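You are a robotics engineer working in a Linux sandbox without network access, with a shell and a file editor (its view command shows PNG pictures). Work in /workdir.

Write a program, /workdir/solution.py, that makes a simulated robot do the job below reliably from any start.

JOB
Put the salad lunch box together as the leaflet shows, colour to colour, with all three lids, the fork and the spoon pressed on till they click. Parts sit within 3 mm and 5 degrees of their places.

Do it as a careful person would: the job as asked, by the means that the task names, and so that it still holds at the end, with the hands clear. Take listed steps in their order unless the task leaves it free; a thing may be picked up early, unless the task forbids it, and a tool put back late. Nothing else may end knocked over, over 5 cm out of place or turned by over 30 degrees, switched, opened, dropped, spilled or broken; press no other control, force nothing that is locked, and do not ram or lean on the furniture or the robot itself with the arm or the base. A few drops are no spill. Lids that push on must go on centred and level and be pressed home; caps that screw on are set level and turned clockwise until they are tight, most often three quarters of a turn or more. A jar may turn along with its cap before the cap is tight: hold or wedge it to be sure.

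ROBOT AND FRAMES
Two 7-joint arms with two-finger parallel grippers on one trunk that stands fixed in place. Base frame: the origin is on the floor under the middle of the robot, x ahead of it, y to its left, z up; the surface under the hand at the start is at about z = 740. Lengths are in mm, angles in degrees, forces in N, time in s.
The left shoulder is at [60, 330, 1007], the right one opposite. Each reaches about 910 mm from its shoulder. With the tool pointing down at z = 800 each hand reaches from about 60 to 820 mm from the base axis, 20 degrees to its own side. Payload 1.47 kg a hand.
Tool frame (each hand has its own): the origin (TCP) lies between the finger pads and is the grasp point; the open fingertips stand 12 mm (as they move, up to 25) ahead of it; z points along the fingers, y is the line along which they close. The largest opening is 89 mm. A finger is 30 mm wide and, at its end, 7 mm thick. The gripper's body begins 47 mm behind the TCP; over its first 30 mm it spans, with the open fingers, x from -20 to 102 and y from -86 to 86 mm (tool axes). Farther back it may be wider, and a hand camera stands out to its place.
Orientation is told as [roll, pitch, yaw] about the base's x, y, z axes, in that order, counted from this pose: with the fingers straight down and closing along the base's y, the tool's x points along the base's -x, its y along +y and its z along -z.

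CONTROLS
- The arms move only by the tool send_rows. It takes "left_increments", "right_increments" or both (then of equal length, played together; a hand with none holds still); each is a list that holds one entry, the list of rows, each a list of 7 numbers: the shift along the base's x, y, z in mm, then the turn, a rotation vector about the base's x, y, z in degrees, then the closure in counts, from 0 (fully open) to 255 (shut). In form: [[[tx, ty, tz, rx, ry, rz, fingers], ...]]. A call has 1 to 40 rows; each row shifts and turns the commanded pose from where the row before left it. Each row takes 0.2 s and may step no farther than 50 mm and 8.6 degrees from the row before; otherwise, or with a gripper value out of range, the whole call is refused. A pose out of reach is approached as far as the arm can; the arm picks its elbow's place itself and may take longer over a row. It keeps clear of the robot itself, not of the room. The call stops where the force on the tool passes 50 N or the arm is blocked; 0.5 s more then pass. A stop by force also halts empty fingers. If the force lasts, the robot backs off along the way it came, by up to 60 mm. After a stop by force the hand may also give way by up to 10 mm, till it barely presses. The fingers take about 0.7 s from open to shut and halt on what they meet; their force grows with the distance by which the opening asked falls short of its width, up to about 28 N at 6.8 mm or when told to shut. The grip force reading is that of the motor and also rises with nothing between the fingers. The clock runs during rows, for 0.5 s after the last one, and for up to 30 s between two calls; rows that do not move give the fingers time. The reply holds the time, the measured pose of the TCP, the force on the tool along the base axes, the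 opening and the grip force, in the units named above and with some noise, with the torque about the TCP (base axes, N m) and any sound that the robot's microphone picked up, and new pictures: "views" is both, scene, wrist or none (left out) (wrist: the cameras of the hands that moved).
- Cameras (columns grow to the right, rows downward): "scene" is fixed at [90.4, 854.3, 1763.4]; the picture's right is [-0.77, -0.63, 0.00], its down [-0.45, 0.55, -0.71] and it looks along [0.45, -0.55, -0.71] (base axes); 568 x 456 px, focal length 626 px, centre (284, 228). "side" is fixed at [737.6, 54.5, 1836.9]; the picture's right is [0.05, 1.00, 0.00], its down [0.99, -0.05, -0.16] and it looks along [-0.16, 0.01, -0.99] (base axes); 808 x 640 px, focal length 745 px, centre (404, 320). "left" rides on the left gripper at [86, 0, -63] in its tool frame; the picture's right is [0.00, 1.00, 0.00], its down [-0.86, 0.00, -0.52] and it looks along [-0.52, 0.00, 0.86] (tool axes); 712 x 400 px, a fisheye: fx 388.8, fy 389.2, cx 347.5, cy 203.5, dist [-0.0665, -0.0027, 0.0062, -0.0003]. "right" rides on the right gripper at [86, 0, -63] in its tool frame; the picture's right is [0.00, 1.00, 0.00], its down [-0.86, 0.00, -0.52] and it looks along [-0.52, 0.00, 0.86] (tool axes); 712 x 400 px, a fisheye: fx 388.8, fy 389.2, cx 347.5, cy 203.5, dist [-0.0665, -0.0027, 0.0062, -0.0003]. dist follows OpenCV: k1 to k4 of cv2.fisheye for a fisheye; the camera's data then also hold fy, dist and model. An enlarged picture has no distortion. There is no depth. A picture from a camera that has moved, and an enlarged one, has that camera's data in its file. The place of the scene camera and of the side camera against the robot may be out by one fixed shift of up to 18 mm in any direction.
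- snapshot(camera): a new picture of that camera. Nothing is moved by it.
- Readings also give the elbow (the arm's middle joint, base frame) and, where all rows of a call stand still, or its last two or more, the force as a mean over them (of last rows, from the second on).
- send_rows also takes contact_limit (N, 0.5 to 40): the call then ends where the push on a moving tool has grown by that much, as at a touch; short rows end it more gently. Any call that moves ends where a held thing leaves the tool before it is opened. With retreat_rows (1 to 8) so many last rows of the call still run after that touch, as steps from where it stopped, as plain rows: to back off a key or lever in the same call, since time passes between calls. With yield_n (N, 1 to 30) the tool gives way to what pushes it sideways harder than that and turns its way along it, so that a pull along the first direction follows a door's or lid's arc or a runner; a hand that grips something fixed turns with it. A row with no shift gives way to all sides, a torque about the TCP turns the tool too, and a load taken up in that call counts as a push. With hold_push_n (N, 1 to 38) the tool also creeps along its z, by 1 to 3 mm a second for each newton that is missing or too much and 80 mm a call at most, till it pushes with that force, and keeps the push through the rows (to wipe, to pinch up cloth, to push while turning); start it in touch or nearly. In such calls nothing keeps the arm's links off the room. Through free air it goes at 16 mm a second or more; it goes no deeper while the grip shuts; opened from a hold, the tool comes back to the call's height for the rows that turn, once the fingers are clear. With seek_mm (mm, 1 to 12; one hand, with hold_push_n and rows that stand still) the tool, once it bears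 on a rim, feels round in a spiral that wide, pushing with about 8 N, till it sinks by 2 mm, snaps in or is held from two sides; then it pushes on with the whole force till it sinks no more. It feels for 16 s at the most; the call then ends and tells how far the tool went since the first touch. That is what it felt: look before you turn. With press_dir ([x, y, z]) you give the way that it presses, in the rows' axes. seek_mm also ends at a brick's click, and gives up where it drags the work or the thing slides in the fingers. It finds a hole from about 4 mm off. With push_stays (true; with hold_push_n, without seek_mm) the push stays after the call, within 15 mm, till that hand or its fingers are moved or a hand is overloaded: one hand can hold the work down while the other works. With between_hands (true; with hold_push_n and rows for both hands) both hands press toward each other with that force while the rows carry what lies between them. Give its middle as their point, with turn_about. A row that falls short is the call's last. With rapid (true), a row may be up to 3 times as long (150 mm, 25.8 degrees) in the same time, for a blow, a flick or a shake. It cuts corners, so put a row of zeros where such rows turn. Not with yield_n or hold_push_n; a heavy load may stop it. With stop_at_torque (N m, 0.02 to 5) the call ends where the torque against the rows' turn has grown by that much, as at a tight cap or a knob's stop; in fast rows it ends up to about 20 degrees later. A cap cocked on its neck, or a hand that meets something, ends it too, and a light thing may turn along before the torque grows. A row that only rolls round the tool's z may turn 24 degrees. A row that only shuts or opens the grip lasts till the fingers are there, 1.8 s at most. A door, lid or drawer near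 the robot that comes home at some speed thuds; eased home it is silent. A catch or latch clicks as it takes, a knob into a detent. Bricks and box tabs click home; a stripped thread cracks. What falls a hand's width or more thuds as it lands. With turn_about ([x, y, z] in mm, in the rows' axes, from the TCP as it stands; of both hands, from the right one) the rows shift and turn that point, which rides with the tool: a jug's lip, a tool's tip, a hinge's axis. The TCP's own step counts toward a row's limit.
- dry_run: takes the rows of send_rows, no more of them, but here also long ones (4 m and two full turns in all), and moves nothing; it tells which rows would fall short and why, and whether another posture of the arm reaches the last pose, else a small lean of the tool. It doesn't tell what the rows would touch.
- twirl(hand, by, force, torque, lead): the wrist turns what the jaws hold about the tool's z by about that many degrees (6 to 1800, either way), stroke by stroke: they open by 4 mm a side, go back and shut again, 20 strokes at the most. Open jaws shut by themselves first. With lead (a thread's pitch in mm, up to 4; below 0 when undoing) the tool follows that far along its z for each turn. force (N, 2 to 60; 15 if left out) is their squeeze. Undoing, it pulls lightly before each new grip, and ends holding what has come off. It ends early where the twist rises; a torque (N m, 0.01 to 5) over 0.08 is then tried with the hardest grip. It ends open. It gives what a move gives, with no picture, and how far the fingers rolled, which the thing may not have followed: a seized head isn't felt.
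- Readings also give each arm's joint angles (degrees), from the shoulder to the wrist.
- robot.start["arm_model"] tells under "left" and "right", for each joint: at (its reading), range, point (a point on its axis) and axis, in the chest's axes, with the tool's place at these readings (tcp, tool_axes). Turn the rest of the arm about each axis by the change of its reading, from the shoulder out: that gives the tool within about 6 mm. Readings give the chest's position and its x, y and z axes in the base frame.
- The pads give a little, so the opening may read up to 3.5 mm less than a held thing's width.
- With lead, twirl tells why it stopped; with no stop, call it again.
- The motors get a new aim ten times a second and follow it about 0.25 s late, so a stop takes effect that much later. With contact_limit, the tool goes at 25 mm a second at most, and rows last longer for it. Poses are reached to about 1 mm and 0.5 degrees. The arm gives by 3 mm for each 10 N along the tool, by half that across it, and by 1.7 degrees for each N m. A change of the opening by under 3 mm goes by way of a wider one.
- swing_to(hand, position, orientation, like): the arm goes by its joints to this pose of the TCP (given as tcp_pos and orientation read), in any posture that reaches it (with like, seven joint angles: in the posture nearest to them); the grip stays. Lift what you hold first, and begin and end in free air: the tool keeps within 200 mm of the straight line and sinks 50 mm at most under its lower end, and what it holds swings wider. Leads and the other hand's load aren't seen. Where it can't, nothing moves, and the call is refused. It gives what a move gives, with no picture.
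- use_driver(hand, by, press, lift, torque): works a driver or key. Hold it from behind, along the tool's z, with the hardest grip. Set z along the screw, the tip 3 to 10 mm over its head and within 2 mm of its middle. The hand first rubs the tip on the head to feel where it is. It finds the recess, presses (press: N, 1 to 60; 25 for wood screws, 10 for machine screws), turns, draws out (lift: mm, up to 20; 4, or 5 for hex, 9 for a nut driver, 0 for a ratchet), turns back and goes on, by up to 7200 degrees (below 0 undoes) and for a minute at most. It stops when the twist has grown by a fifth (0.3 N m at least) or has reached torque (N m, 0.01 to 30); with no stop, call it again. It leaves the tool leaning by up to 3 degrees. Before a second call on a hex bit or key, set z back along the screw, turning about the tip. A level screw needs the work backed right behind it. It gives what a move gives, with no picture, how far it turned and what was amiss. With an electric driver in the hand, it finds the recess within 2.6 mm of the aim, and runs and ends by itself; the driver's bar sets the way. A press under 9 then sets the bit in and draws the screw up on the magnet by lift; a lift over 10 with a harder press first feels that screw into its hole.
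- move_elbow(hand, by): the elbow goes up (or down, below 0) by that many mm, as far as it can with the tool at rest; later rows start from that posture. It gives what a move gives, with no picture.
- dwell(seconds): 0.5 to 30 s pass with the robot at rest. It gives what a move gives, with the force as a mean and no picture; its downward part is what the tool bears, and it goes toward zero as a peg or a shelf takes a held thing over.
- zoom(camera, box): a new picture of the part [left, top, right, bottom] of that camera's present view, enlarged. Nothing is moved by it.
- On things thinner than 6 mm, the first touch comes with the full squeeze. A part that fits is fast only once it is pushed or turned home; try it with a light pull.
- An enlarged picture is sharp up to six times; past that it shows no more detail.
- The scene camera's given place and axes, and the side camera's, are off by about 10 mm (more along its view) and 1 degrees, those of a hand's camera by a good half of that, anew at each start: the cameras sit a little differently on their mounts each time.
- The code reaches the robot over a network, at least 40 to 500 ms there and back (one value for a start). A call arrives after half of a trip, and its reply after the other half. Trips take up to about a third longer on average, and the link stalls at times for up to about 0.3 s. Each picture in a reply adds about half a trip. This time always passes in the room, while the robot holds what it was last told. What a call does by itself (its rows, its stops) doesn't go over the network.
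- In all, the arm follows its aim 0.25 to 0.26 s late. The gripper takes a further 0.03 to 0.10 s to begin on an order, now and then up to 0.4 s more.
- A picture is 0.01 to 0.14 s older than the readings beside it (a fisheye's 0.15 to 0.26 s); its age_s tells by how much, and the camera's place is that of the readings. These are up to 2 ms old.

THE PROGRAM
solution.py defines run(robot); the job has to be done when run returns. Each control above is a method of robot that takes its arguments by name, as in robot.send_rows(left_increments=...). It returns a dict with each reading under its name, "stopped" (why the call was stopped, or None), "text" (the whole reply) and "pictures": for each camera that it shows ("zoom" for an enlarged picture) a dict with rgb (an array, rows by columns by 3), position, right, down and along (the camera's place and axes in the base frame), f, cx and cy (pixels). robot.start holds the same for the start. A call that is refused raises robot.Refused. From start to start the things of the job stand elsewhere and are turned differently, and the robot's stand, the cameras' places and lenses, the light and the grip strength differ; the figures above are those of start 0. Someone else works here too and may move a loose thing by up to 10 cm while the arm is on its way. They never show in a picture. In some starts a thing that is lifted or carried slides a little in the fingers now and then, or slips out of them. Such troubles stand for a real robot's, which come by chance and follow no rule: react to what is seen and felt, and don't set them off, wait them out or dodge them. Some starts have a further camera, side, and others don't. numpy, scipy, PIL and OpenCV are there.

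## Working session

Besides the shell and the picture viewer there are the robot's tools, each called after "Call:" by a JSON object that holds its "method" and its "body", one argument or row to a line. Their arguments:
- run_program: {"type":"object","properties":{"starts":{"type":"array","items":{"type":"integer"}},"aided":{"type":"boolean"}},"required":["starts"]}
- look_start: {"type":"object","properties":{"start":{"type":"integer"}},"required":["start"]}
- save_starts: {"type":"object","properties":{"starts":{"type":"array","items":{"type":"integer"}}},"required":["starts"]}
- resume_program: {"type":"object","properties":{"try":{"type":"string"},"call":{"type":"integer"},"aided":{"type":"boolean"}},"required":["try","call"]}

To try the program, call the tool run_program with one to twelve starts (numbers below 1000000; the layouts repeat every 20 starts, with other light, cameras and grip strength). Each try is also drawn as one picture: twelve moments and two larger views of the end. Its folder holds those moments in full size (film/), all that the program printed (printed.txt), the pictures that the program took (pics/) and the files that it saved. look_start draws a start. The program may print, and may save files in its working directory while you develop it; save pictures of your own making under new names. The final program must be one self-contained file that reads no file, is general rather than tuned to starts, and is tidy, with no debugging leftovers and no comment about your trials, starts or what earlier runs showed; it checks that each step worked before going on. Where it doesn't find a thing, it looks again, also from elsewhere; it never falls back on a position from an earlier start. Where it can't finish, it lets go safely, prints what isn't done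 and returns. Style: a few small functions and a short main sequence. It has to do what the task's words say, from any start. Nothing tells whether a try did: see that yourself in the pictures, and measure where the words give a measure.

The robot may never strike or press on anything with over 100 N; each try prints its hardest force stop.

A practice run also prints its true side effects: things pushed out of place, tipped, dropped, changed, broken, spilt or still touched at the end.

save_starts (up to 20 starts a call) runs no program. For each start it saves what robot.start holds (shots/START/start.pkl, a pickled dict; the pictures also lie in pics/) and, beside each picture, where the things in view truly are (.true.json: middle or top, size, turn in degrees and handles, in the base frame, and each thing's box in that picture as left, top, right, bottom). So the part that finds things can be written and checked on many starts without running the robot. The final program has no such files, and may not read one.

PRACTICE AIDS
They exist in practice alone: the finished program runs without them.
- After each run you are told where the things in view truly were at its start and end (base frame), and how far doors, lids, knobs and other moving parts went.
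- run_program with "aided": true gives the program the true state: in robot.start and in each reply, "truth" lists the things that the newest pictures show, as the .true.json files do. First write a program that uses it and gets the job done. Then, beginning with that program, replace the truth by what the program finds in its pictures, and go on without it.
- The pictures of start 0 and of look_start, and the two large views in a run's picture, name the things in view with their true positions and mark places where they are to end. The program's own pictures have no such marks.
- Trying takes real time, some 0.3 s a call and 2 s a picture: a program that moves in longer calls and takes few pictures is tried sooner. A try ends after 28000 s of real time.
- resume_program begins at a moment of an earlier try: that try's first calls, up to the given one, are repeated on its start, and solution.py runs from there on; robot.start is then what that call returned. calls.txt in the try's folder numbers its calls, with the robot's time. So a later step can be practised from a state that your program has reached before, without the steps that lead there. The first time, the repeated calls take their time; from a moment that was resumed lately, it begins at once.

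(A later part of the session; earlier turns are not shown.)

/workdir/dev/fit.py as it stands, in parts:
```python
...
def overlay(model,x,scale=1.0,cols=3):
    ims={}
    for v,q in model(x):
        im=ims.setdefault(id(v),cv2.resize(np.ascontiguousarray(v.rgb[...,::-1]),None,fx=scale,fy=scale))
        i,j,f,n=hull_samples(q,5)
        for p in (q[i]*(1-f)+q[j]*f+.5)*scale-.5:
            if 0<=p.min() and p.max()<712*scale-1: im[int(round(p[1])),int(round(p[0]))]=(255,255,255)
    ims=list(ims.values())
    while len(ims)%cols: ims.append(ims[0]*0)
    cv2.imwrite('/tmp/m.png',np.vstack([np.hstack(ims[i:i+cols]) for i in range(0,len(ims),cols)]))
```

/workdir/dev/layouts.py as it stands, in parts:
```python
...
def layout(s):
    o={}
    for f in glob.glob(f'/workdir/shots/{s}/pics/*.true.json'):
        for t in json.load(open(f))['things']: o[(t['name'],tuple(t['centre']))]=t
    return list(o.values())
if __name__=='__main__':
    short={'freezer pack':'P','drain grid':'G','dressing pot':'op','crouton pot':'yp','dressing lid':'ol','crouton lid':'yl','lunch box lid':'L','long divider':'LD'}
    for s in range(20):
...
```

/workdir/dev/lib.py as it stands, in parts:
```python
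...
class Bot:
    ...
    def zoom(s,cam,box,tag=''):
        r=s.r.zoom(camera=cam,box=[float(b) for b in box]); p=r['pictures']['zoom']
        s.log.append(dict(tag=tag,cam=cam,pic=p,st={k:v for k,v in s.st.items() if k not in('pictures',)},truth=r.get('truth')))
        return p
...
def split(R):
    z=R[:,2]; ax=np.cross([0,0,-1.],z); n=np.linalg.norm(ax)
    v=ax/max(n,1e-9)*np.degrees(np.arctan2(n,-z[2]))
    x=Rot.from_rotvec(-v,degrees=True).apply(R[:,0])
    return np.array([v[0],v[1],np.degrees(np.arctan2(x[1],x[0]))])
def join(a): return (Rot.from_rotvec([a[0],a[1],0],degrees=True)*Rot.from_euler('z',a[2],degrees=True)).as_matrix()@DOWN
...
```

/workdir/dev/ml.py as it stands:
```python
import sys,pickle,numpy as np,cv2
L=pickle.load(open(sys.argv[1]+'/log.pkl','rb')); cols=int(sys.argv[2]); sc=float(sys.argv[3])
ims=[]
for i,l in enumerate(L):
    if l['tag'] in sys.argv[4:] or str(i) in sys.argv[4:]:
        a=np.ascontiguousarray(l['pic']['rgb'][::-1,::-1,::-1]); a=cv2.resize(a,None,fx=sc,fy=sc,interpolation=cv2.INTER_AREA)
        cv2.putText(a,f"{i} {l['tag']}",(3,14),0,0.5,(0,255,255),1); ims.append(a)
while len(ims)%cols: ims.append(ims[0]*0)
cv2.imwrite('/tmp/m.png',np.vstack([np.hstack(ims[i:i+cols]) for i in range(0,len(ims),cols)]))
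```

View /tmp/m.png

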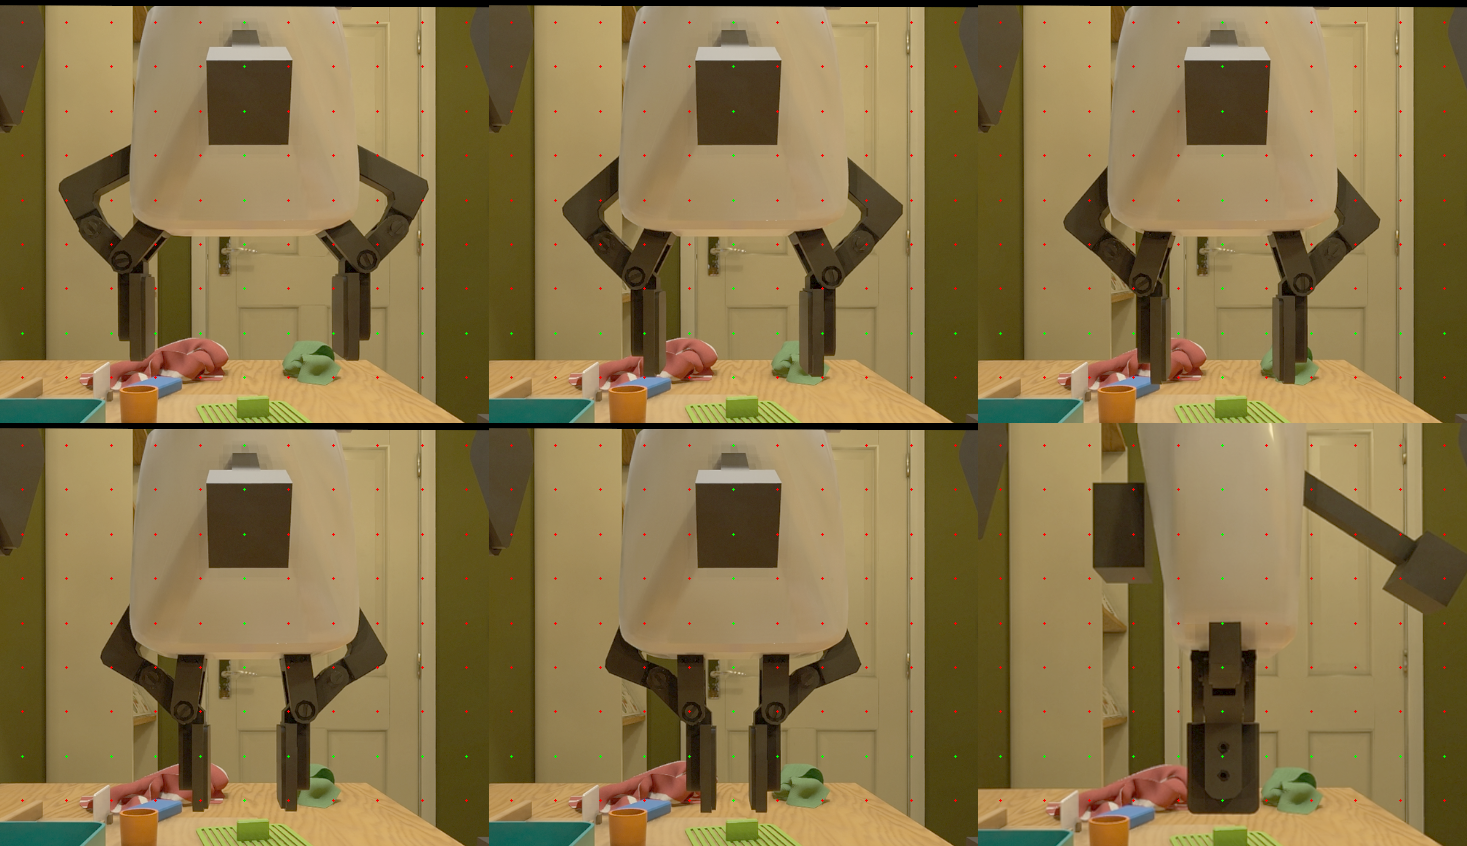

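```bash
mkdir -p /workdir/dev/src && cd /workdir/dev/src && cat > a_geometry.py <<'E'
"""Puts the salad lunch box together, step by step as the leaflet shows.

Lengths are in mm and angles in degrees. A pose is a 4 x 4 matrix. A part's own
frame has its origin in the middle of its foot, x along its length and z up.
"""
from dataclasses import dataclass
from itertools import product

import cv2
import numpy as np
from scipy.spatial.transform import Rotation


class Trouble(Exception):
    """A step did not work."""


# ---------------------------------------------------------------- geometry

def pose(position=(0, 0, 0), turn=(0, 0, 0)):
    T = np.eye(4)
    T[:3, :3] = Rotation.from_rotvec(np.array(turn, float), degrees=True).as_matrix()
    T[:3, 3] = position
    return T


def flat(x=0, y=0, z=0, yaw=0):
    return pose((x, y, z), (0, 0, yaw))


def raised(T, by):
    return flat(z=by) @ T


def apply(T, points):
    return np.asarray(points, float) @ T[:3, :3].T + T[:3, 3]


def turn_of(T):
    return Rotation.from_matrix(T[:3, :3]).as_rotvec(degrees=True)


def bearing(v):
    return np.degrees(np.arctan2(v[1], v[0]))


def tilt_of(T):
    return np.degrees(np.arccos(np.clip(T[2, 2], -1, 1)))


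inv, norm = np.linalg.inv, np.linalg.norm
DOWN = pose(turn=(180, 0, 0))


def tool_pose(heading, lean):
    """The tool with its camera toward `heading` and its fingers leaning that way."""
    return flat(yaw=heading) @ pose(turn=(0, -lean, 0)) @ DOWN


def tilt_and_heading(T):
    axis = np.cross([0, 0, -1], T[:3, 2])
    tilt = axis / max(norm(axis), 1e-9) * (180 - tilt_of(T))
    return np.array([tilt[0], tilt[1], bearing((pose(turn=-tilt) @ T)[:3, 0])])


def slab(length, width, radius, heights, x=0, y=0):
    """The corners of a rounded rectangle at each of the heights."""
    steps = 12 if radius > 5 else 4
    angle = np.concatenate([np.linspace(k, k + 1, steps) for k in range(4)]) * np.pi / 2
    signs = np.repeat([(1, 1), (-1, 1), (-1, -1), (1, -1)], steps, axis=0)
    rim = signs * (length / 2 - radius, width / 2 - radius) + (x, y)
    rim += radius * np.c_[np.cos(angle), np.sin(angle)]
    return np.vstack([np.c_[rim, np.full(len(rim), z)] for z in heights])


def disc(diameter, heights, x=0, y=0):
    return slab(diameter, diameter, diameter / 2, heights, x, y)


def lattice(xs, ys, zs, pitch):
    axes = [np.linspace(a, b, int(np.ceil(abs(b - a) / pitch)) + 1) for a, b in (xs, ys, zs)]
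    return np.stack(np.meshgrid(*axes), -1).reshape(-1, 3)


E
cat > d_arm.py <<'E'
# -------------------------------------------------------------------- arms

FULL_OPENING = 88.8
CAMERA, CAMERA_AXIS = np.array([86, 0, -63]), np.array([-0.516, 0, 0.857])
WRIST_BACK, WRIST_OFFSET, ARM_LENGTH = 246.8, 76, 640


def tip_ahead(opening):
    """How far the fingertips stand ahead of the TCP."""
    return np.sqrt(55 ** 2 - (opening / 2 - 9) ** 2) - 30


def hand_points(opening):
    """Points that outline the hand, in the tool's frame."""
    tip = np.array([0, opening / 2, tip_ahead(opening)])
    knuckle = np.array([0, 53 + 0.36 * opening, -40 - opening ** 2 / 300])
    link = np.linspace(tip + (0, 15, -40), knuckle, 14)
    finger = np.vstack([tip + lattice((-15, 15), (0, 7), (-40, -1), 5),
                        tip + lattice((-8, 8), (14, 14), (-40, -9), 4),
                        tip + lattice((-15, 15), (16, 16), (-48, -42), 4),
                        link + (7, 0, 0), link - (7, 0, 0)])
    return np.vstack([finger, finger * (1, -1, 1),
                      lattice((-22, 33), (-52, 52), (-48, -48), 7),
                      lattice((-24, -24), (-52, 52), (-110, -48), 9),
                      lattice((-58, -58), (-17, 17), (-122, -82), 9),
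                      lattice((-50, -50), (-45, 45), (-260, -140), 30),
                      lattice((72, 108), (-15, 15), (-60, -60), 9)])


class Arm:
    def __init__(self, robot, name):
        self.robot, self.name = robot, name
        self.side = 1 if name == "left" else -1
        self.shoulder = np.array(robot.start["chest position"]) + (60, 330 * self.side, 0)
        self.closure = 0
        self.mount = np.zeros(6)
        self.clicks = 0
        self.read(robot.start)

    def read(self, reply):
        self.pose = pose(reply[self.name + "_tcp_pos"])
        angles = Rotation.from_euler("xyz", reply[self.name + "_orientation"], degrees=True)
        self.pose[:3, :3] = angles.as_matrix() * (-1, 1, -1)
        self.opening = reply[self.name + "_width"]
        self.force = np.array(reply.get(self.name + "_mean force", reply[self.name + "_contact_force"]))
        self.torque = np.array(reply[self.name + "_ft_torque"])
        self.stopped = reply.get("stopped")
        self.clicks += reply.get("text", "").count("click")

    def stretch(self, T):
        """The distance from shoulder to wrist that this tool pose needs."""
        reach = T[:3, 3] - WRIST_BACK * T[:3, 2] - self.shoulder
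        along = reach @ T[:3, 2]
        return np.hypot(along, norm(reach - along * T[:3, 2]) - WRIST_OFFSET)

    def twist(self, T):
        return tilt_and_heading(T)[2] - bearing(T[:3, 3] - WRIST_BACK * T[:3, 2] - self.shoulder)

    def reaches(self, T):
        wrist = T[:3, 3] - WRIST_BACK * T[:3, 2]
        return (230 < self.stretch(T) < ARM_LENGTH and abs(self.twist(T)) < 135
                and abs(tilt_and_heading(T)[2]) < 170 and wrist[0] > 250)

    def send(self, rows, **options):
        for i in range(0, len(rows), 40):
            batch = [[*map(float, row), self.closure] for row in rows[i:i + 40]]
            self.read(self.robot.send_rows(**{self.name + "_increments": [batch]}, **options))
            if self.stopped:
                break

    def move(self, *way, step=35, settle=0, **options):
        """Go through the poses in straight lines."""
        rows, here = [], self.pose
        for there in way:
            shift = there[:3, 3] - here[:3, 3]
            a, b = tilt_and_heading(here), tilt_and_heading(there)
            count = int(max(norm(shift) / step, norm(b - a) / 7)) + 1
            turns = [pose(turn=(x, y, 0)) @ flat(yaw=z) for x, y, z in np.linspace(a, b, count + 1)]
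            rows += [[*shift / count, *turn_of(q @ inv(p))] for p, q in zip(turns, turns[1:])]
            here = there
        self.send(rows + [[0] * 6] * settle, **options)

    def swing(self, T):
        angles = Rotation.from_matrix(T[:3, :3] * (-1, 1, -1)).as_euler("xyz", degrees=True)
        like = [-self.side * bearing(T[:3, 3] - self.shoulder), 20, 0, 90, 0, 60, self.side * self.twist(T)]
        self.read(self.robot.swing_to(hand=self.name, position=T[:3, 3].tolist(),
                                      orientation=angles.tolist(), like=[float(q) for q in like]))

    def grip(self, opening):
        self.closure = int(np.clip(round(255 * (1 - opening / FULL_OPENING)), 0, 255))
        self.send([[0] * 6] * 3)


E
cat > /workdir/dev/proxy.py <<'E'
import sys,pickle,numpy as np,time,cv2
class Proxy:
    """logs every call; keeps the newest truth"""
    def __init__(s,robot,quiet=True):
        s._r=robot; s.start=robot.start; s.Refused=robot.Refused; s.truth=robot.start.get('truth'); s.n=0; s.log=[]; s.last=dict(robot.start)
        s.f=open('out.txt','w',buffering=1); s.stdout=sys.stdout
        if quiet: sys.stdout=s.f
        np.set_printoptions(suppress=True,linewidth=200,precision=2)
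    def __getattr__(s,k):
        fn=getattr(s._r,k)
        def call(**a):
            s.n+=1
            try: r=fn(**a)
            except s.Refused as e:
                print('   #',s.n,k,'REFUSED',e,file=s.f); raise
            if r.get('truth'): s.truth=r['truth']
            s.last.update(r)
            if k in('send_rows','swing_to','dwell'):
                h=a.get('hand') or ('left' if 'left_increments' in a else 'right')
                extra=[l for l in r['text'].split('\n') if not l.startswith(('t:','left_','right_','chest','truth')) and l.strip()]
                o={x:y for x,y in a.items() if x not in('left_increments','right_increments','hand','position','orientation','like')}
                print('   #',s.n,k[:4],h[0],r['t'],r[h+'_tcp_pos'],r[h+'_orientation'],'F',r.get(h+'_mean force',r[h+'_contact_force']),'M',r[h+'_ft_torque'],'w',r[h+'_width'],r[h+'_grasp_force'],o or '',' | '.join(extra)[:300],file=s.f)
            return r
        return call
E
cat > /workdir/dev/exp1.py <<'E'
exec(open('/workdir/dev/src/a_geometry.py').read()); exec(open('/workdir/dev/src/d_arm.py').read())
from proxy import Proxy
@dataclass
class Part:
    name:str; blocks:list; width:float; band:tuple; goal:np.ndarray; yaws:tuple=(0,); spots:tuple=((0,0),); gap:float=5; slack:tuple=((0,0),)
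ROUND=tuple(range(0,360,15))
SL=tuple(product((0,3,6,9),(0,5,-5,10,-10))); RL=tuple(product((0,),(0,4,-4,8,-8)))
def B(l,w,r,top,x=0,y=0): return (l,w,r,top,x,y)
PARTS=[Part('freezer pack',[B(104,50,8,18)],50,(9,18),flat(34,42,3,90),(0,180),((0,0),(15,0),(-15,0)),4,SL),
 Part('freezer pack',[B(104,50,8,18)],50,(9,18),flat(-34,42,3,90),(0,180),((0,0),(15,0),(-15,0)),4,SL),
 Part('drain grid',[B(124,151,12,3)],10,(8,27),flat(0,43,21,90),(0,180),gap=10),
 Part('crouton pot',[B(44,44,22,44)],44,(29,44),flat(39,-67.6,3),ROUND),
 Part('dressing pot',[B(44,44,22,44)],44,(29,44),flat(-39,-67.6,3),ROUND),
 Part('crouton lid',[B(51,51,25.5,14)],51,(3,14),flat(39,-67.6,36),ROUND),
 Part('dressing lid',[B(51,51,25.5,14)],51,(3,14),flat(-39,-67.6,36),ROUND),
 Part('long divider',[B(153,3,0,52)],9,(36,52),flat(0,-26,3),spots=((0,-3),)),
 Part('short divider',[B(78,3,0,52)],3,(39,52),flat(0,-67.3,3,90),(0,180),gap=4),
 Part('lunch box lid',[B(227,167,18,11),B(70,14,4,31),B(152,19,0,26,7.5,46),B(152,19,0,26,7.5,-46)],14,(14,31),flat(0,0,58,-90),gap=10),
 Part('lunch spoon',[B(145,12,0,8),B(38,31,15,8,53)],12,(-1,8),flat(46,-7.5,74.5,-90),spots=((-22,0),),gap=8,slack=RL),
 Part('lunch fork',[B(145,12,0,8),B(38,22,0,8,53)],12,(-1,8),flat(-46,-7.5,74.5,-90),spots=((-22,0),),gap=8,slack=RL)]
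def distance(P,T,b,wall=0):
    l,w,r,top,x,y=b; q=apply(inv(T),P); e=abs(q[:,:2]-(x,y))-(l/2-r,w/2-r)
    d=norm(np.maximum(e,0),axis=1)+np.minimum(e.max(1),0)-r
    if wall: d=abs(d+wall/2)-wall/2
    return np.maximum(d,q[:,2]-top).min()
class W: pass
def clearance(w,T,opening,skip):
    P=apply(T,hand_points(opening))
    d=[distance(P,w.tub,B(160,220,16,66),3),distance(P,w.tub,B(6,10,0,55,74,-26)),distance(P,w.tub,B(6,10,0,55,-74,-26)),distance(P,w.tub,B(10,6,0,55,0,-104)),distance(P,w.tub,B(14,860,0,26,106,0))]
    for i,p in enumerate(PARTS):
        if i!=skip: d+=[distance(P,w.at[i],b) for b in p.blocks]
    return min(d)
def grasp(p,heading,lean,spot):
    T=tool_pose(0,lean); pad=apply(T,lattice((-14,14),(0,0),(-38,0),2)+(0,0,tip_ahead(p.width)))
    low=pad[:,2].min(); x=pad[pad[:,2]<low+p.band[1]-p.band[0],0].mean()
    return flat(*spot,p.band[0]-low,heading)@flat(-x)@T
def plan(w,i):
    p=PARTS[i]; best=None
    for arm,lean,spot,hd in product(w.arms,(0,10,20,30,40,50,60,-10),p.spots,(0,) if len(p.yaws)>1 else (0,180)):
        G=grasp(p,hd,lean,spot); picks=[];puts=[]
        for yaw in p.yaws:
            T=w.at[i]@flat(yaw=yaw)@G
            if arm.reaches(T) and arm.reaches(raised(T,90)):
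                for gap in (20,8):
                    c=clearance(w,T,p.width+gap,i)
                    if c>1: picks.append((20/c+abs(arm.twist(T))/30+(gap<20)*5+max(0,arm.stretch(T)-600)/8,yaw,gap,c))
            for lift,roll in p.slack:
                E=w.tub@raised(p.goal,lift+abs(np.sin(np.radians(roll)))*p.width/2)@flat(yaw=yaw)@pose(turn=(roll,0,0)); T=E@G
                if arm.reaches(T) and arm.reaches(raised(T,max(20,80-p.goal[2,3]))):
                    c=clearance(w,T,p.width+p.gap,i)
                    if c>0.6: puts.append((10/c+abs(arm.twist(T))/30+lift+abs(roll)+max(0,arm.stretch(T)-600)/4,yaw,lift,roll,c,E))
        if picks and puts:
            a=min(picks); b=min(puts,key=lambda x:x[0]); cost=a[0]+b[0]+abs(lean)/3+abs(spot[0]-p.spots[0][0])/5
            if best is None or cost<best[0]: best=(cost,arm,G,a,b,lean,spot,hd)
    return best
def truth_pose(t):
    n=t['name']; c=t['centre']; T=flat(c[0],c[1],t['foot_top_z'][0],t['yaw'])
    if 'divider' in n: T=T@flat(yaw=90)
    if n=='long divider': T=T@flat(y=3)
    return T
def setup(w,things):
    w.at={}
    packs=sorted([t for t in things if t['name']=='freezer pack'],key=lambda t:-t['centre'][1])
    for i,p in enumerate(PARTS): w.at[i]=truth_pose(packs[i] if i<2 else [t for t in things if t['name']==p.name][0])
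    f=[t for t in things if t['name']=='short divider'][0]['centre']; w.tub=flat(f[0]+10,f[1]-365,752)
def desc(b): return None if b is None else f"{b[1].name[0]} cost {b[0]:.0f} lean {b[5]} spot {b[6][0]} pick(yaw {b[3][1]} gap {b[3][2]} c {b[3][3]:.0f}) put(yaw {b[4][1]} lift {b[4][2]} roll {b[4][3]} c {b[4][4]:.1f} str {b[1].stretch(b[4][5]@b[2]):.0f})"
if __name__=='__main__':
    import pickle,sys; from layouts import layout
    for s in map(int,sys.argv[2:]):
        class R: start=pickle.load(open(f'/workdir/shots/{s}/start.pkl','rb'))
        w=W(); w.arms=[Arm(R,'left'),Arm(R,'right')]; setup(w,layout(s)); print(s,w.tub[:2,3])
        for i,p in enumerate(PARTS):
            b=plan(w,i)
            if b is None or sys.argv[1]=='v': print('  ',p.name,desc(b))
            w.at[i]=w.tub@p.goal
E
cd /workdir/dev; time python3 exp1.py v 17 13; time python3 exp1.py q $(seq 0 19)
```

```text
17 [677. 112.]
   freezer pack l cost 18 lean 0 spot 0 pick(yaw 0 gap 20 c 25) put(yaw 180 lift 0 roll 10 c 5.9 str 553)
   freezer pack l cost 32 lean 0 spot 0 pick(yaw 0 gap 8 c 2) put(yaw 180 lift 6 roll -5 c 3.4 str 558)
   drain grid l cost 5 lean 0 spot 0 pick(yaw 180 gap 20 c 49) put(yaw 180 lift 0 roll 0 c 8.9 str 567)
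   crouton pot l cost 7 lean 10 spot 0 pick(yaw 0 gap 20 c 24) put(yaw 315 lift 0 roll 0 c 4.1 str 600)
   dressing pot l cost 3 lean 0 spot 0 pick(yaw 180 gap 20 c 48) put(yaw 315 lift 0 roll 0 c 5.1 str 571)
   crouton lid l cost 12 lean 10 spot 0 pick(yaw 330 gap 20 c 15) put(yaw 315 lift 0 roll 0 c 1.6 str 601)
   dressing lid l cost 5 lean 0 spot 0 pick(yaw 270 gap 20 c 38) put(yaw 315 lift 0 roll 0 c 2.6 str 571)
   long divider l cost 9 lean 10 spot 0 pick(yaw 0 gap 20 c 16) put(yaw 0 lift 0 roll 0 c 7.8 str 550)
   short divider l cost 15 lean 10 spot 0 pick(yaw 0 gap 20 c 66) put(yaw 180 lift 0 roll 0 c 1.7 str 589)
   lunch box lid None
   lunch spoon None
   lunch fork None
13 [727. -38.]
   freezer pack l cost 29 lean 20 spot 0 pick(yaw 0 gap 20 c 9) put(yaw 180 lift 0 roll 10 c 5.5 str 624)
   freezer pack None
   drain grid l cost 20 lean 20 spot 0 pick(yaw 0 gap 20 c 67) put(yaw 180 lift 0 roll 0 c 8.5 str 633)
   crouton pot r cost 15 lean 10 spot 0 pick(yaw 105 gap 20 c 34) put(yaw 45 lift 0 roll 0 c 3.5 str 627)
   dressing pot r cost 10 lean 10 spot 0 pick(yaw 15 gap 20 c 22) put(yaw 45 lift 0 roll 0 c 2.3 str 553)
   crouton lid r cost 18 lean 10 spot 0 pick(yaw 210 gap 20 c 33) put(yaw 45 lift 0 roll 0 c 1.6 str 628)
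   dressing lid r cost 5 lean 0 spot 0 pick(yaw 165 gap 20 c 36) put(yaw 45 lift 0 roll 0 c 2.6 str 593)
   long divider r cost 7 lean 10 spot 0 pick(yaw 0 gap 20 c 17) put(yaw 0 lift 0 roll 0 c 7.8 str 602)
   short divider l cost 38 lean 50 spot 0 pick(yaw 180 gap 20 c 57) put(yaw 180 lift 0 roll 0 c 2.2 str 636)
   lunch box lid r cost 20 lean 20 spot 0 pick(yaw 0 gap 20 c 47) put(yaw 0 lift 0 roll 0 c 17.6 str 626)
   lunch spoon None
   lunch fork None
0 [727. 112.]
   lunch spoon None
   lunch fork None
1 [677. 112.]
   lunch spoon None
   lunch fork None
2 [677. 112.]
   lunch spoon None
   lunch fork None
3 [677.  12.]
   lunch spoon None
   lunch fork None
4 [727. 112.]
   lunch spoon None
   lunch fork None
5 [677. -38.]
   freezer pack None
   lunch spoon None
   lunch fork None
6 [727. 112.]
   lunch box lid None
   lunch spoon None
   lunch fork None
7 [727. 112.]
   lunch spoon None
   lunch fork None
8 [677.  62.]
   lunch spoon None
   lunch fork None
9 [727.  12.]
   lunch box lid None
   lunch spoon None
   lunch fork None
10 [677. 112.]
   lunch spoon None
   lunch fork None
11 [727.  12.]
   lunch box lid None
   lunch spoon None
   lunch fork None
12 [677. 112.]
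   lunch spoon None
   lunch fork None
13 [727. -38.]
   freezer pack None
   lunch spoon None
   lunch fork None
14 [677. 162.]
   freezer pack None
   lunch spoon None
   lunch fork None
15 [677. -38.]
   lunch spoon None
   lunch fork None
16 [677.  62.]
   lunch spoon None
   lunch fork None
17 [677. 112.]
   lunch box lid None
   lunch spoon None
   lunch fork None
18 [677.  62.]
   lunch spoon None
   lunch fork None
19 [677.  62.]
   lunch spoon None
   lunch fork None
real	0m26.266s
user	0m26.186s
sys	0m0.124s

real	4m40.329s
user	4m40.146s
sys	0m0.129s
```

```bash
cd /workdir/dev; python3 - <<'E'
s=open('exp1.py').read()
s=s.replace("B(152,19,0,26,7.5,46),B(152,19,0,26,7.5,-46)]","*[B(8,19,0,26,u,v) for u in (-67,-50,20,82) for v in (46,-46)]]")
s=s.replace("from proxy import Proxy","from proxy import Proxy\nimport functools; hand_points=functools.cache(hand_points)")
open('exp1.py','w').write(s)
E
cat > /workdir/solution.py <<'E'
import sys; sys.path.insert(0,'/workdir/dev')
from exp1 import *
import pickle
def run(robot):
    robot=Proxy(robot); w=W(); w.arms=[Arm(robot,'left'),Arm(robot,'right')]; setup(w,robot.truth); LOG=[]
    def eye(a):
        e=apply(w.tub,(-190,a.side*400,330)); d=apply(w.tub,(0,0,60))-e
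        T=tool_pose(bearing(d),31+np.degrees(np.arccos(-d[2]/norm(d)))); T[:3,3]=e-apply(T,CAMERA); return T
    def shot(a,P,size,tag,name):
        q=apply(inv(a.pose),P)-CAMERA; c=np.array([q[1],q@[-.857,0,-.516],q@CAMERA_AXIS]); th=np.arctan2(norm(c[:2]),c[2]); u=np.array([347.5,203.5])+389*th*c[:2]/norm(c[:2]); h=min(200,389*size/2/norm(q)); u[1]=np.clip(u[1],h,400-h)
        r=robot.zoom(camera=a.name,box=[float(x) for x in (*(u-h),*(u+h))]); LOG.append(dict(tag=tag,cam=a.name,pic=r['pictures']['zoom'],truth=r.get('truth'),tool={b.name:b.pose for b in w.arms}))
        print(tag,len(LOG)-1,[(t['centre'],t['yaw'],t['tilt'],t['foot_top_z']) for t in r['truth'] if t['name']==name])
    def exact(a,T):
        for k in range(4):
            a.move(T,settle=2)
            if norm((a.pose-T)[:2,3])<0.25: break
        print('   err',(a.pose-T)[:3,3],turn_of(a.pose@inv(T)),k)
    for a in w.arms: a.swing(flat(450,a.side*350,1080)@tool_pose(0,10)); a.swing(eye(a))
    try:
      for i,p in enumerate(PARTS):
        b=plan(w,i); print('==',p.name,desc(b)); a,G=b[1:3]; o=[x for x in w.arms if x is not a][0]
        T=w.at[i]@flat(yaw=b[3][1])@G; E=b[4][5]; U=E@G
        up=lambda T,E:raised(T,max(842-E[2,3],20))
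        a.move(up(T,w.at[i])); a.grip(p.width+b[3][2]); a.move(raised(T,8),step=20); exact(a,T); a.grip(0)
        a.move(raised(T,25),step=10); a.move(up(T,w.at[i]),up(U,E),settle=3)
        shot(a,(a.pose@inv(G))[:3,3],300,'held',p.name); shot(o,(a.pose@inv(G))[:3,3],250,'held',p.name); print('  expect',(a.pose@inv(G))[:3,3])
        if p.name in('drain grid','long divider'): exact(a,raised(U,820-E[2,3]))
        elif p.name=='short divider': exact(a,raised(U,54))
        else: a.move(raised(U,16),step=12); exact(a,raised(U,13))
        a.move(raised(U,-1.5 if i>1 else 0),step=2,settle=2,contact_limit=5); print('  off',(a.pose-U)[:3,3])
        shot(o,E[:3,3],200,'down',p.name)
        if i in(5,6,9,10,11):
            a.send([[0]*6]*15,hold_push_n=25,press_dir=[0,0,-1]); print('  off',(a.pose-U)[:3,3]); shot(o,E[:3,3],200,'pressed',p.name)
            a.move(raised(a.pose,0.5),settle=2)
        a.grip(p.width+p.gap); a.move(raised(U,30),step=10); a.move(raised(up(U,E),40),settle=3); shot(a,E[:3,3],250,'done',p.name); print('  goal',(w.tub@p.goal)[:3,3])
        w.at[i]=w.tub@p.goal; a.swing(eye(a))
    finally: pickle.dump(LOG,open('log.pkl','wb'))
E
```

```text
(no output)
```

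Call:
{"method": "run_program", "body": {
  "starts": [2],
  "aided": true
}}

```text
start 2: the program ran to its end; ended at 461 s after 288 calls; force stops 0; side effects: none; picture: runs/008_start2/film.png
truly, at the start (base frame, mm): freezer pack middle [702.0, 282.0, 761.0], turned 0.0 degrees; freezer pack middle [702.0, 364.0, 761.0], turned 0.0 degrees; drain grid middle [539.0, 474.0, 765.0], turned -19.0 degrees; long divider middle [679.0, -50.0, 778.0], turned -90.0 degrees; short divider middle [667.0, 477.0, 778.0], turned 0.0 degrees; dressing pot middle [710.0, 432.0, 774.0], turned -167.0 degrees; crouton pot middle [428.0, 159.0, 762.0], turned -81.0 degrees; dressing lid middle [388.0, 43.0, 747.0], turned -38.0 degrees; crouton lid middle [484.0, 293.0, 759.0], turned 159.0 degrees; lunch box lid middle [623.0, -281.0, 767.0], turned 146.0 degrees; lunch fork middle [479.0, 149.0, 764.0], turned -90.0 degrees; lunch spoon middle [479.0, -31.0, 764.0], turned -90.0 degrees; lunch board middle [617.0, 112.0, 759.0], turned -90.0 degrees; lunch tub middle [677.0, 112.0, 785.0], turned -90.0 degrees
truly, at the end (base frame, mm): freezer pack middle [617.0, 289.0, 765.0], turned -94.0 degrees; freezer pack middle [683.0, 284.0, 765.0], turned -94.0 degrees; drain grid middle [651.0, 290.0, 787.0], turned -94.0 degrees; long divider middle [647.0, 226.0, 800.0], turned -76.0 degrees; short divider middle [613.0, 268.0, 778.0], turned -168.0 degrees; dressing pot middle [604.0, 181.0, 778.0], turned 145.0 degrees; crouton pot middle [682.0, 174.0, 778.0], turned -105.0 degrees; dressing lid middle [604.0, 181.0, 797.0], turned -57.0 degrees; crouton lid middle [682.0, 174.0, 797.0], turned 121.0 degrees; lunch box lid middle [689.0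, 89.0, 812.0], turned -107.0 degrees; lunch fork middle [628.0, 109.0, 823.0], turned -99.0 degrees; lunch spoon middle [730.0, 79.0, 812.0], turned -91.0 degrees; lunch tub middle [647.0, 245.0, 785.0], turned -94.0 degrees; red striped towel middle [605.0, 732.0, 759.0], its own corners [[580.0, 819.0, 753.0], [514.0, 699.0, 741.0], [592.0, 623.0, 742.0], [779.0, 771.0, 742.0]], 31% lying open; green napkin middle [350.0, 783.0, 760.0], its own corners [[371.0, 768.0, 740.0], [333.0, 662.0, 741.0], [396.0, 743.0, 751.0], [332.0, 927.0, 741.0]], 18% lying open; lunch board middle [617.0, 112.0, 759.0], turned -90.0 degrees
```

View /workdir/runs/008_start2/film.png

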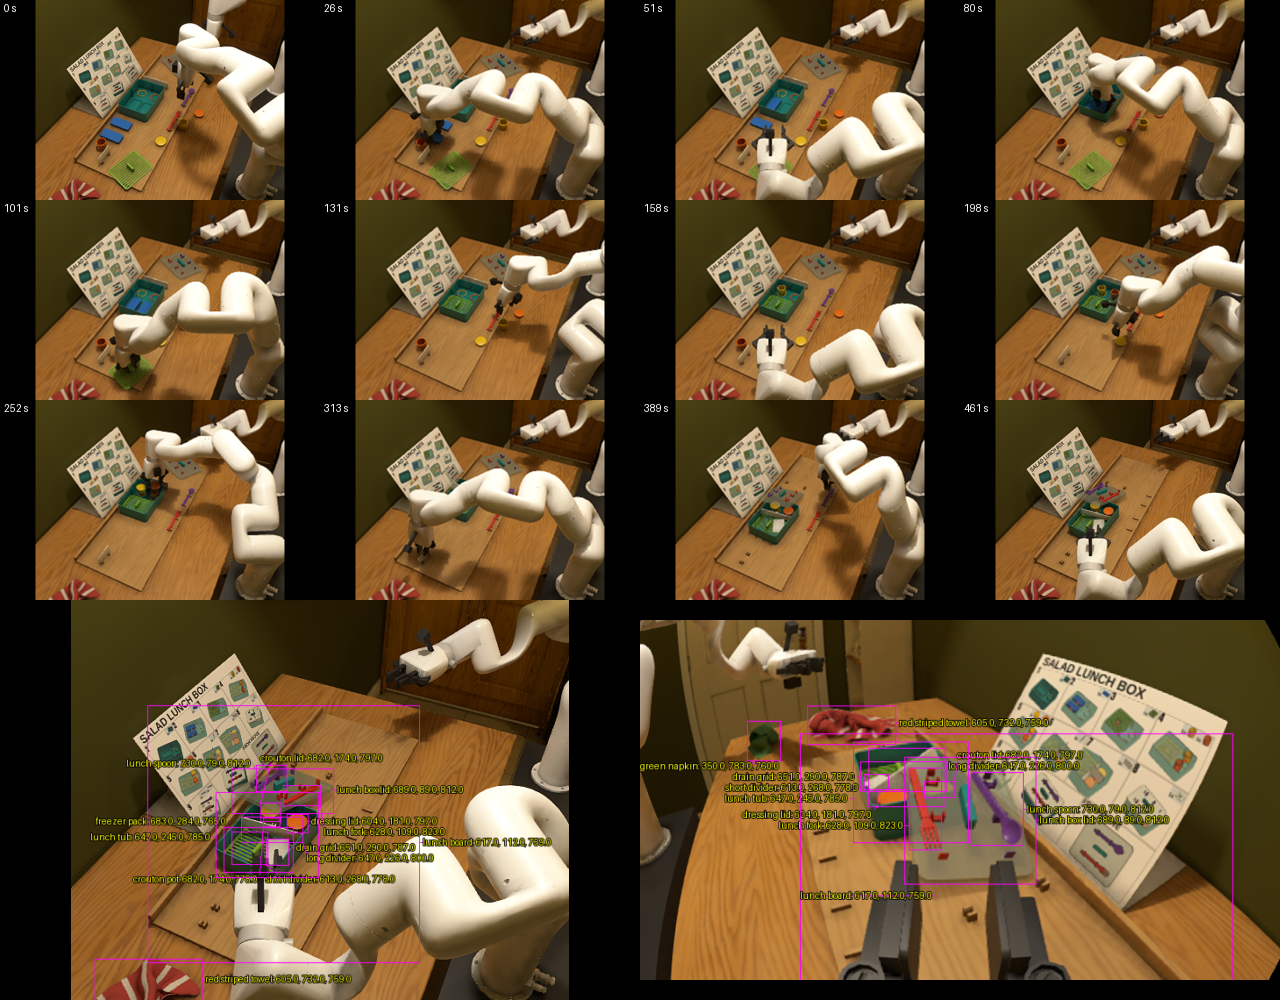

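```bash
cd /workdir; grep -v '^   #' runs/008_start2/out.txt | grep -v err | cut -c1-150 | awk '!/^held/ || (n++%2==0)'; grep -E 'limit|push' runs/008_start2/out.txt | cut -c1-420
```

```text
== freezer pack l cost 25 lean 0 spot -15 pick(yaw 0 gap 8 c 7) put(yaw 180 lift 0 roll 10 c 5.9 str 549)
held 0 [([702.0, 282.0, 761.0], 0.0, 0, [752.0, 770.0]), ([709.0, 154.0, 851.0], -90.0, 10, [837.0, 864.0])]
  expect [711.23 154.06 841.85]
  off [-0.11 -0.4   0.52]
down 2 [([702.0, 282.0, 761.0], 0.0, 0, [752.0, 770.0]), ([709.0, 153.0, 769.0], -90.0, 10, [756.0, 782.0])]
done 3 [([702.0, 282.0, 761.0], 0.0, 0, [752.0, 770.0]), ([710.0, 153.0, 765.0], -90.0, 0, [756.0, 774.0])]
  goal [711. 154. 755.]
== freezer pack l cost 32 lean 0 spot 0 pick(yaw 0 gap 8 c 2) put(yaw 180 lift 6 roll -5 c 3.4 str 558)
held 4 [([644.0, 155.0, 852.0], -90.0, 5, [840.0, 863.0]), ([710.0, 153.0, 765.0], -90.0, 0, [756.0, 774.0])]
  expect [643.47 155.   842.22]
  off [1.24 0.6  0.52]
down 6 [([645.0, 154.0, 773.0], -90.0, 5, [762.0, 784.0]), ([710.0, 153.0, 765.0], -90.0, 0, [756.0, 774.0])]
done 7 [([644.0, 154.0, 765.0], -90.0, 0, [756.0, 774.0]), ([710.0, 153.0, 765.0], -90.0, 0, [756.0, 774.0])]
  goal [643. 154. 755.]
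== drain grid l cost 5 lean 0 spot 0 pick(yaw 0 gap 20 c 41) put(yaw 180 lift 0 roll 0 c 8.9 str 567)
held 8 [([676.0, 156.0, 855.0], -90.0, 1, [841.0, 869.0])]
  expect [676.01 155.31 841.35]
  off [1.1  0.3  0.65]
down 10 [([678.0, 155.0, 788.0], -90.0, 0, [774.0, 801.0])]
done 11 [([678.0, 155.0, 787.0], -90.0, 0, [774.0, 801.0])]
  goal [677. 155. 773.]
== crouton pot l cost 8 lean 10 spot 0 pick(yaw 60 gap 20 c 16) put(yaw 315 lift 0 roll 0 c 4.1 str 600)
held 12 [([716.0, 44.0, 863.0], -104.0, 1, [840.0, 885.0])]
  expect [715.47  44.26 841.57]
  off [0.31 0.39 1.78]
down 14 [([716.0, 45.0, 778.0], -105.0, 0, [756.0, 800.0])]
done 15 [([716.0, 45.0, 778.0], -105.0, 0, [756.0, 800.0])]
  goal [716.   44.4 755. ]
== dressing pot l cost 4 lean 0 spot 0 pick(yaw 165 gap 20 c 28) put(yaw 315 lift 0 roll 0 c 5.1 str 571)
held 16 [([637.0, 45.0, 864.0], 149.0, 0, [842.0, 886.0])]
  expect [637.37  44.87 842.46]
  off [-0.2  -0.5   1.36]
down 18 [([638.0, 44.0, 778.0], 149.0, 0, [756.0, 800.0])]
done 19 [([638.0, 44.0, 778.0], 149.0, 0, [756.0, 800.0])]
  goal [638.   44.4 755. ]
== crouton lid l cost 11 lean 10 spot 0 pick(yaw 195 gap 20 c 22) put(yaw 315 lift 0 roll 0 c 1.6 str 600)
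held 20 [([716.0, 44.0, 850.0], 121.0, 0, [843.0, 857.0])]
  expect [715.76  44.2  842.73]
  off [-0.17 -0.33  1.64]
down 22 [([716.0, 44.0, 797.0], 121.0, 0, [790.0, 804.0])]
  off [ 3.63 -2.53 -9.26]
pressed 23 [([718.0, 44.0, 796.0], 124.0, 0, [789.0, 804.0])]
done 24 [([719.0, 45.0, 797.0], 126.0, 0, [790.0, 804.0])]
  goal [716.   44.4 788. ]
== dressing lid l cost 5 lean 0 spot 0 pick(yaw 0 gap 20 c 35) put(yaw 315 lift 0 roll 0 c 2.6 str 571)
held 25 [([636.0, 46.0, 848.0], -45.0, 0, [841.0, 855.0])]
  expect [636.5   45.34 841.23]
  off [ 0.5  -0.8   2.93]
down 27 [([638.0, 44.0, 797.0], -46.0, 2, [789.0, 806.0])]
  off [  4.9   -1.5  -21.47]
pressed 28 [([642.0, 44.0, 796.0], -46.0, 0, [789.0, 804.0])]
done 29 [([634.0, 42.0, 797.0], -49.0, 0, [790.0, 804.0])]
  goal [638.   44.4 788. ]
== long divider l cost 9 lean 10 spot 0 pick(yaw 0 gap 20 c 17) put(yaw 0 lift 0 roll 0 c 7.8 str 549)
held 30 [([677.0, 82.0, 868.0], -90.0, 1, [841.0, 895.0])]
  expect [677.32  84.99 842.22]
  off [ 0.63  0.4  60.83]
down 32 [([678.0, 83.0, 842.0], -90.0, 2, [813.0, 870.0])]
done 33 [([681.0, 82.0, 812.0], -89.0, 26, [755.0, 870.0])]
  goal [677.  86. 755.]
== short divider l cost 15 lean 10 spot 0 pick(yaw 0 gap 20 c 66) put(yaw 180 lift 0 roll 0 c 1.7 str 588)
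held 34 [([677.0, 45.0, 867.0], -180.0, 0, [841.0, 893.0])]
  expect [677.3   44.93 841.16]
  off [-2.9  -1.04 51.25]
down 36 [([674.0, 46.0, 842.0], 180.0, 6, [812.0, 872.0])]
done 37 [([679.0, 40.0, 821.0], -163.0, 64, [802.0, 840.0])]
  goal [677.   44.7 755. ]
== lunch box lid r cost 19 lean 40 spot 0 pick(yaw 0 gap 20 c 99) put(yaw 0 lift 0 roll 0 c 20.9 str 603)
held 38 [([678.0, 114.0, 858.0], -91.0, 1, [841.0, 875.0])]
  expect [677.45 113.98 842.22]
  off [-0.5   0.56  1.08]
down 40 [([676.0, 114.0, 826.0], -89.0, 10, [790.0, 863.0])]
  off [ 2.7  -0.74 -9.92]
pressed 41 [([680.0, 113.0, 819.0], -89.0, 27, [751.0, 887.0])]
done 42 [([677.0, 104.0, 815.0], -85.0, 25, [752.0, 878.0])]
  goal [677. 112. 810.]
== lunch spoon l cost 12 lean 0 spot -22 pick(yaw 0 gap 20 c 52) put(yaw 0 lift 0 roll 4 c 4.7 str 606)
held 43 [([722.0, 104.0, 851.0], -90.0, 4, [846.0, 857.0])]
  expect [722.84 104.19 846.56]
  off [ 1.57 -0.4   8.12]
down 45 [([724.0, 104.0, 840.0], -90.0, 4, [835.0, 846.0])]
  off [ 7.87 -2.5  -1.08]
pressed 46 [([731.0, 102.0, 831.0], -89.0, 7, [824.0, 837.0])]
done 47 [([724.0, 101.0, 821.0], -73.0, 36, [789.0, 854.0])]
  goal [723.  104.5 826.5]
== lunch fork l cost 7 lean 0 spot -22 pick(yaw 0 gap 20 c 50) put(yaw 0 lift 0 roll 0 c 5.4 str 538)
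held 48 [([632.0, 104.0, 851.0], -90.0, 1, [846.0, 855.0])]
  expect [631.52 104.06 846.32]
  off [0.7  0.8  7.18]
down 50 [([632.0, 106.0, 838.0], -90.0, 1, [834.0, 842.0])]
  off [ 2.8  -3.4   3.58]
pressed 51 [([634.0, 101.0, 834.0], -90.0, 4, [824.0, 844.0])]
done 52 [([628.0, 109.0, 823.0], -99.0, 20, [794.0, 852.0])]
  goal [631.  104.5 826.5]
   # 22 send l 44.1 [705.4, 168.6, 791.0] [-10.0, 0.3, 89.8] F [-0.19, 0.79, 0.62] M [-0.04, 0.01, 0.04] w 50.0 22.8 {'contact_limit': 5} left joints allow a turn about the tool's z of: [130.0, -270.0]
   # 46 send l 83.9 [647.0, 154.6, 795.2] [4.9, 0.2, 90.0] F [0.18, -0.15, -0.68] M [-0.04, 0.0, -0.01] w 50.0 23.1 {'contact_limit': 5} left joints allow a turn about the tool's z of: [130.0, -270.0]
   # 66 send l 116.5 [678.1, 155.3, 806.5] [0.0, 0.2, 90.1] F [0.16, -0.39, 1.66] M [-0.12, -0.04, 0.0] w 10.0 23.3 {'contact_limit': 5} left joints allow a turn about the tool's z of: [130.0, -270.0]
   # 87 send l 149.6 [714.8, 46.3, 811.3] [0.0, 9.7, 135.0] F [-1.52, 0.59, 4.3] M [-0.08, 0.06, -0.03] w 43.8 23.4 {'contact_limit': 5} left joints allow a turn about the tool's z of: [130.0, -220.0]
   # 108 send l 183.9 [637.8, 43.9, 808.8] [0.2, -0.1, 135.2] F [-2.0, 0.96, 3.9] M [0.02, 0.03, 0.05] w 43.2 23.4 {'contact_limit': 5} left joints allow a turn about the tool's z of: [180.0, -210.0] | stopped in row 10 (left hand): the force on the tool changed by as much as was asked; the commanded pose now lies on the row's line, as far along as the tool got
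   # 130 send l 217.9 [714.5, 45.4, 817.2] [0.1, 10.1, 135.2] F [0.2, -0.2, -0.8] M [-0.01, 0.01, 0.01] w 50.4 22.6 {'contact_limit': 5} left joints allow a turn about the tool's z of: [140.0, -220.0] | heard: snap | stopped in row 9 (left hand): the force on the tool changed by as much as was asked; the commanded pose now lies on the row's line, as far along as the tool got
   # 132 send l 221.6 [718.3, 43.2, 806.3] [-0.3, 11.3, 135.0] F [-6.03, 1.56, 18.99] M [-0.03, 0.12, 0.04] w 49.8 22.0 {'hold_push_n': 25, 'press_dir': [0, 0, -1]} left joints allow a turn about the tool's z of: [140.0, -220.0]
   # 155 send l 258.4 [638.5, 43.6, 816.4] [-0.4, -0.2, 134.7] F [0.3, -0.3, -0.5] M [0.01, 0.0, -0.02] w 50.7 22.7 {'contact_limit': 5} left joints allow a turn about the tool's z of: [150.0, -220.0] | heard: snap | stopped in row 9 (left hand): the force on the tool changed by as much as was asked; the commanded pose now lies on the row's line, as far along as the tool got
   # 157 send l 262.1 [642.9, 42.9, 792.0] [-0.1, 0.9, 134.5] F [-1.97, -0.02, 16.58] M [-0.34, 0.26, -0.05] w 50.7 22.1 {'hold_push_n': 25, 'press_dir': [0, 0, -1]} left joints allow a turn about the tool's z of: [150.0, -220.0]
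   # 178 send l 294.5 [675.3, 83.4, 878.7] [0.2, 10.3, 179.9] F [0.4, 0.1, -0.2] M [-0.01, 0.03, -0.04] w 9.5 22.5 {'contact_limit': 5} left joints allow a turn about the tool's z of: [220.0, -180.0] | stopped in row 6 (left hand): the force on the tool changed by as much as was asked; the commanded pose now lies on the row's line, as far along as the tool got
   # 201 send l 333.4 [674.1, 46.0, 871.8] [0.4, 9.9, 89.9] F [-2.6, 1.8, 4.6] M [0.09, 0.18, 0.03] w 3.2 19.7 {'contact_limit': 5} left joints allow a turn about the tool's z of: [130.0, -250.0] | stopped in row 4 (left hand): the force on the tool changed by as much as was asked; the commanded pose now lies on the row's line, as far along as the tool got
   # 225 send r 370.9 [676.5, 105.2, 853.2] [-0.3, 40.2, -90.0] F [0.45, -0.14, 3.02] M [0.11, 0.36, -0.02] w 14.4 22.4 {'contact_limit': 5} right joints allow a turn about the tool's z of: [270.0, -90.0]
   # 227 send r 374.7 [679.7, 103.9, 842.2] [0.8, 40.4, -89.1] F [-5.89, -7.46, 18.86] M [-0.06, 0.46, 0.16] w 14.4 23.0 {'hold_push_n': 25, 'press_dir': [0, 0, -1]} right joints allow a turn about the tool's z of: [270.0, -120.0]
   # 252 send l 410.5 [722.9, 126.1, 858.9] [-4.2, 0.3, 89.8] F [-0.2, -1.3, 3.5] M [0.05, -0.06, -0.02] w 12.1 22.8 {'contact_limit': 5} left joints allow a turn about the tool's z of: [120.0, -250.0] | stopped in row 7 (left hand): the force on the tool changed by as much as was asked; the commanded pose now lies on the row's line, as far along as the tool got
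   # 254 send l 414.3 [729.2, 124.0, 849.7] [-5.8, 0.3, 90.1] F [5.6, -1.81, 19.28] M [0.23, -0.14, 0.02] w 12.1 22.7 {'hold_push_n': 25, 'press_dir': [0, 0, -1]} left joints allow a turn about the tool's z of: [120.0, -260.0]
   # 279 send l 448.0 [631.7, 127.3, 857.6] [-0.2, 0.1, 89.8] F [-0.2, -0.7, 1.5] M [0.1, -0.03, 0.0] w 12.0 23.1 {'contact_limit': 5} left joints allow a turn about the tool's z of: [140.0, -250.0] | stopped in row 6 (left hand): the force on the tool changed by as much as was asked; the commanded pose now lies on the row's line, as far along as the tool got
   # 281 send l 451.7 [633.8, 123.1, 854.0] [-0.6, 0.4, 89.7] F [-4.9, 0.47, 21.62] M [0.07, 0.11, -0.11] w 12.0 23.2 {'hold_push_n': 25, 'press_dir': [0, 0, -1]} left joints allow a turn about the tool's z of: [140.0, -270.0]
```

```bash
cd /workdir; python3 -c "
import pickle
L=pickle.load(open('runs/008_start2/log.pkl','rb')); last=None
for i,l in enumerate(L):
    t=[(t['centre'],t['yaw']) for t in l['truth'] if t['name']=='lunch tub']
    if t!=last: print(i,l['tag'],t)
    last=t
"; python3 - <<'E'
s=open('/workdir/dev/ml.py').read().replace("[::-1,::-1,::-1]","[...,::-1]"); open('/workdir/dev/ml.py','w').write(s)
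E
python3 dev/ml.py runs/008_start2 5 0.44 0 1 8 9 12 13 20 21 30 31 32 34 35 38 39 43 44 47 7 29
```

```text
0 held [([677.0, 112.0, 785.0], -90.0)]
24 done [([679.0, 112.0, 785.0], -90.0)]
28 pressed [([679.0, 111.0, 785.0], -90.0)]
29 done [([674.0, 108.0, 785.0], -91.0)]
36 down [([675.0, 108.0, 785.0], -91.0)]
38 held [([647.0, 244.0, 785.0], -94.0)]
42 done [([648.0, 245.0, 785.0], -94.0)]
45 down [([647.0, 245.0, 785.0], -94.0)]
```

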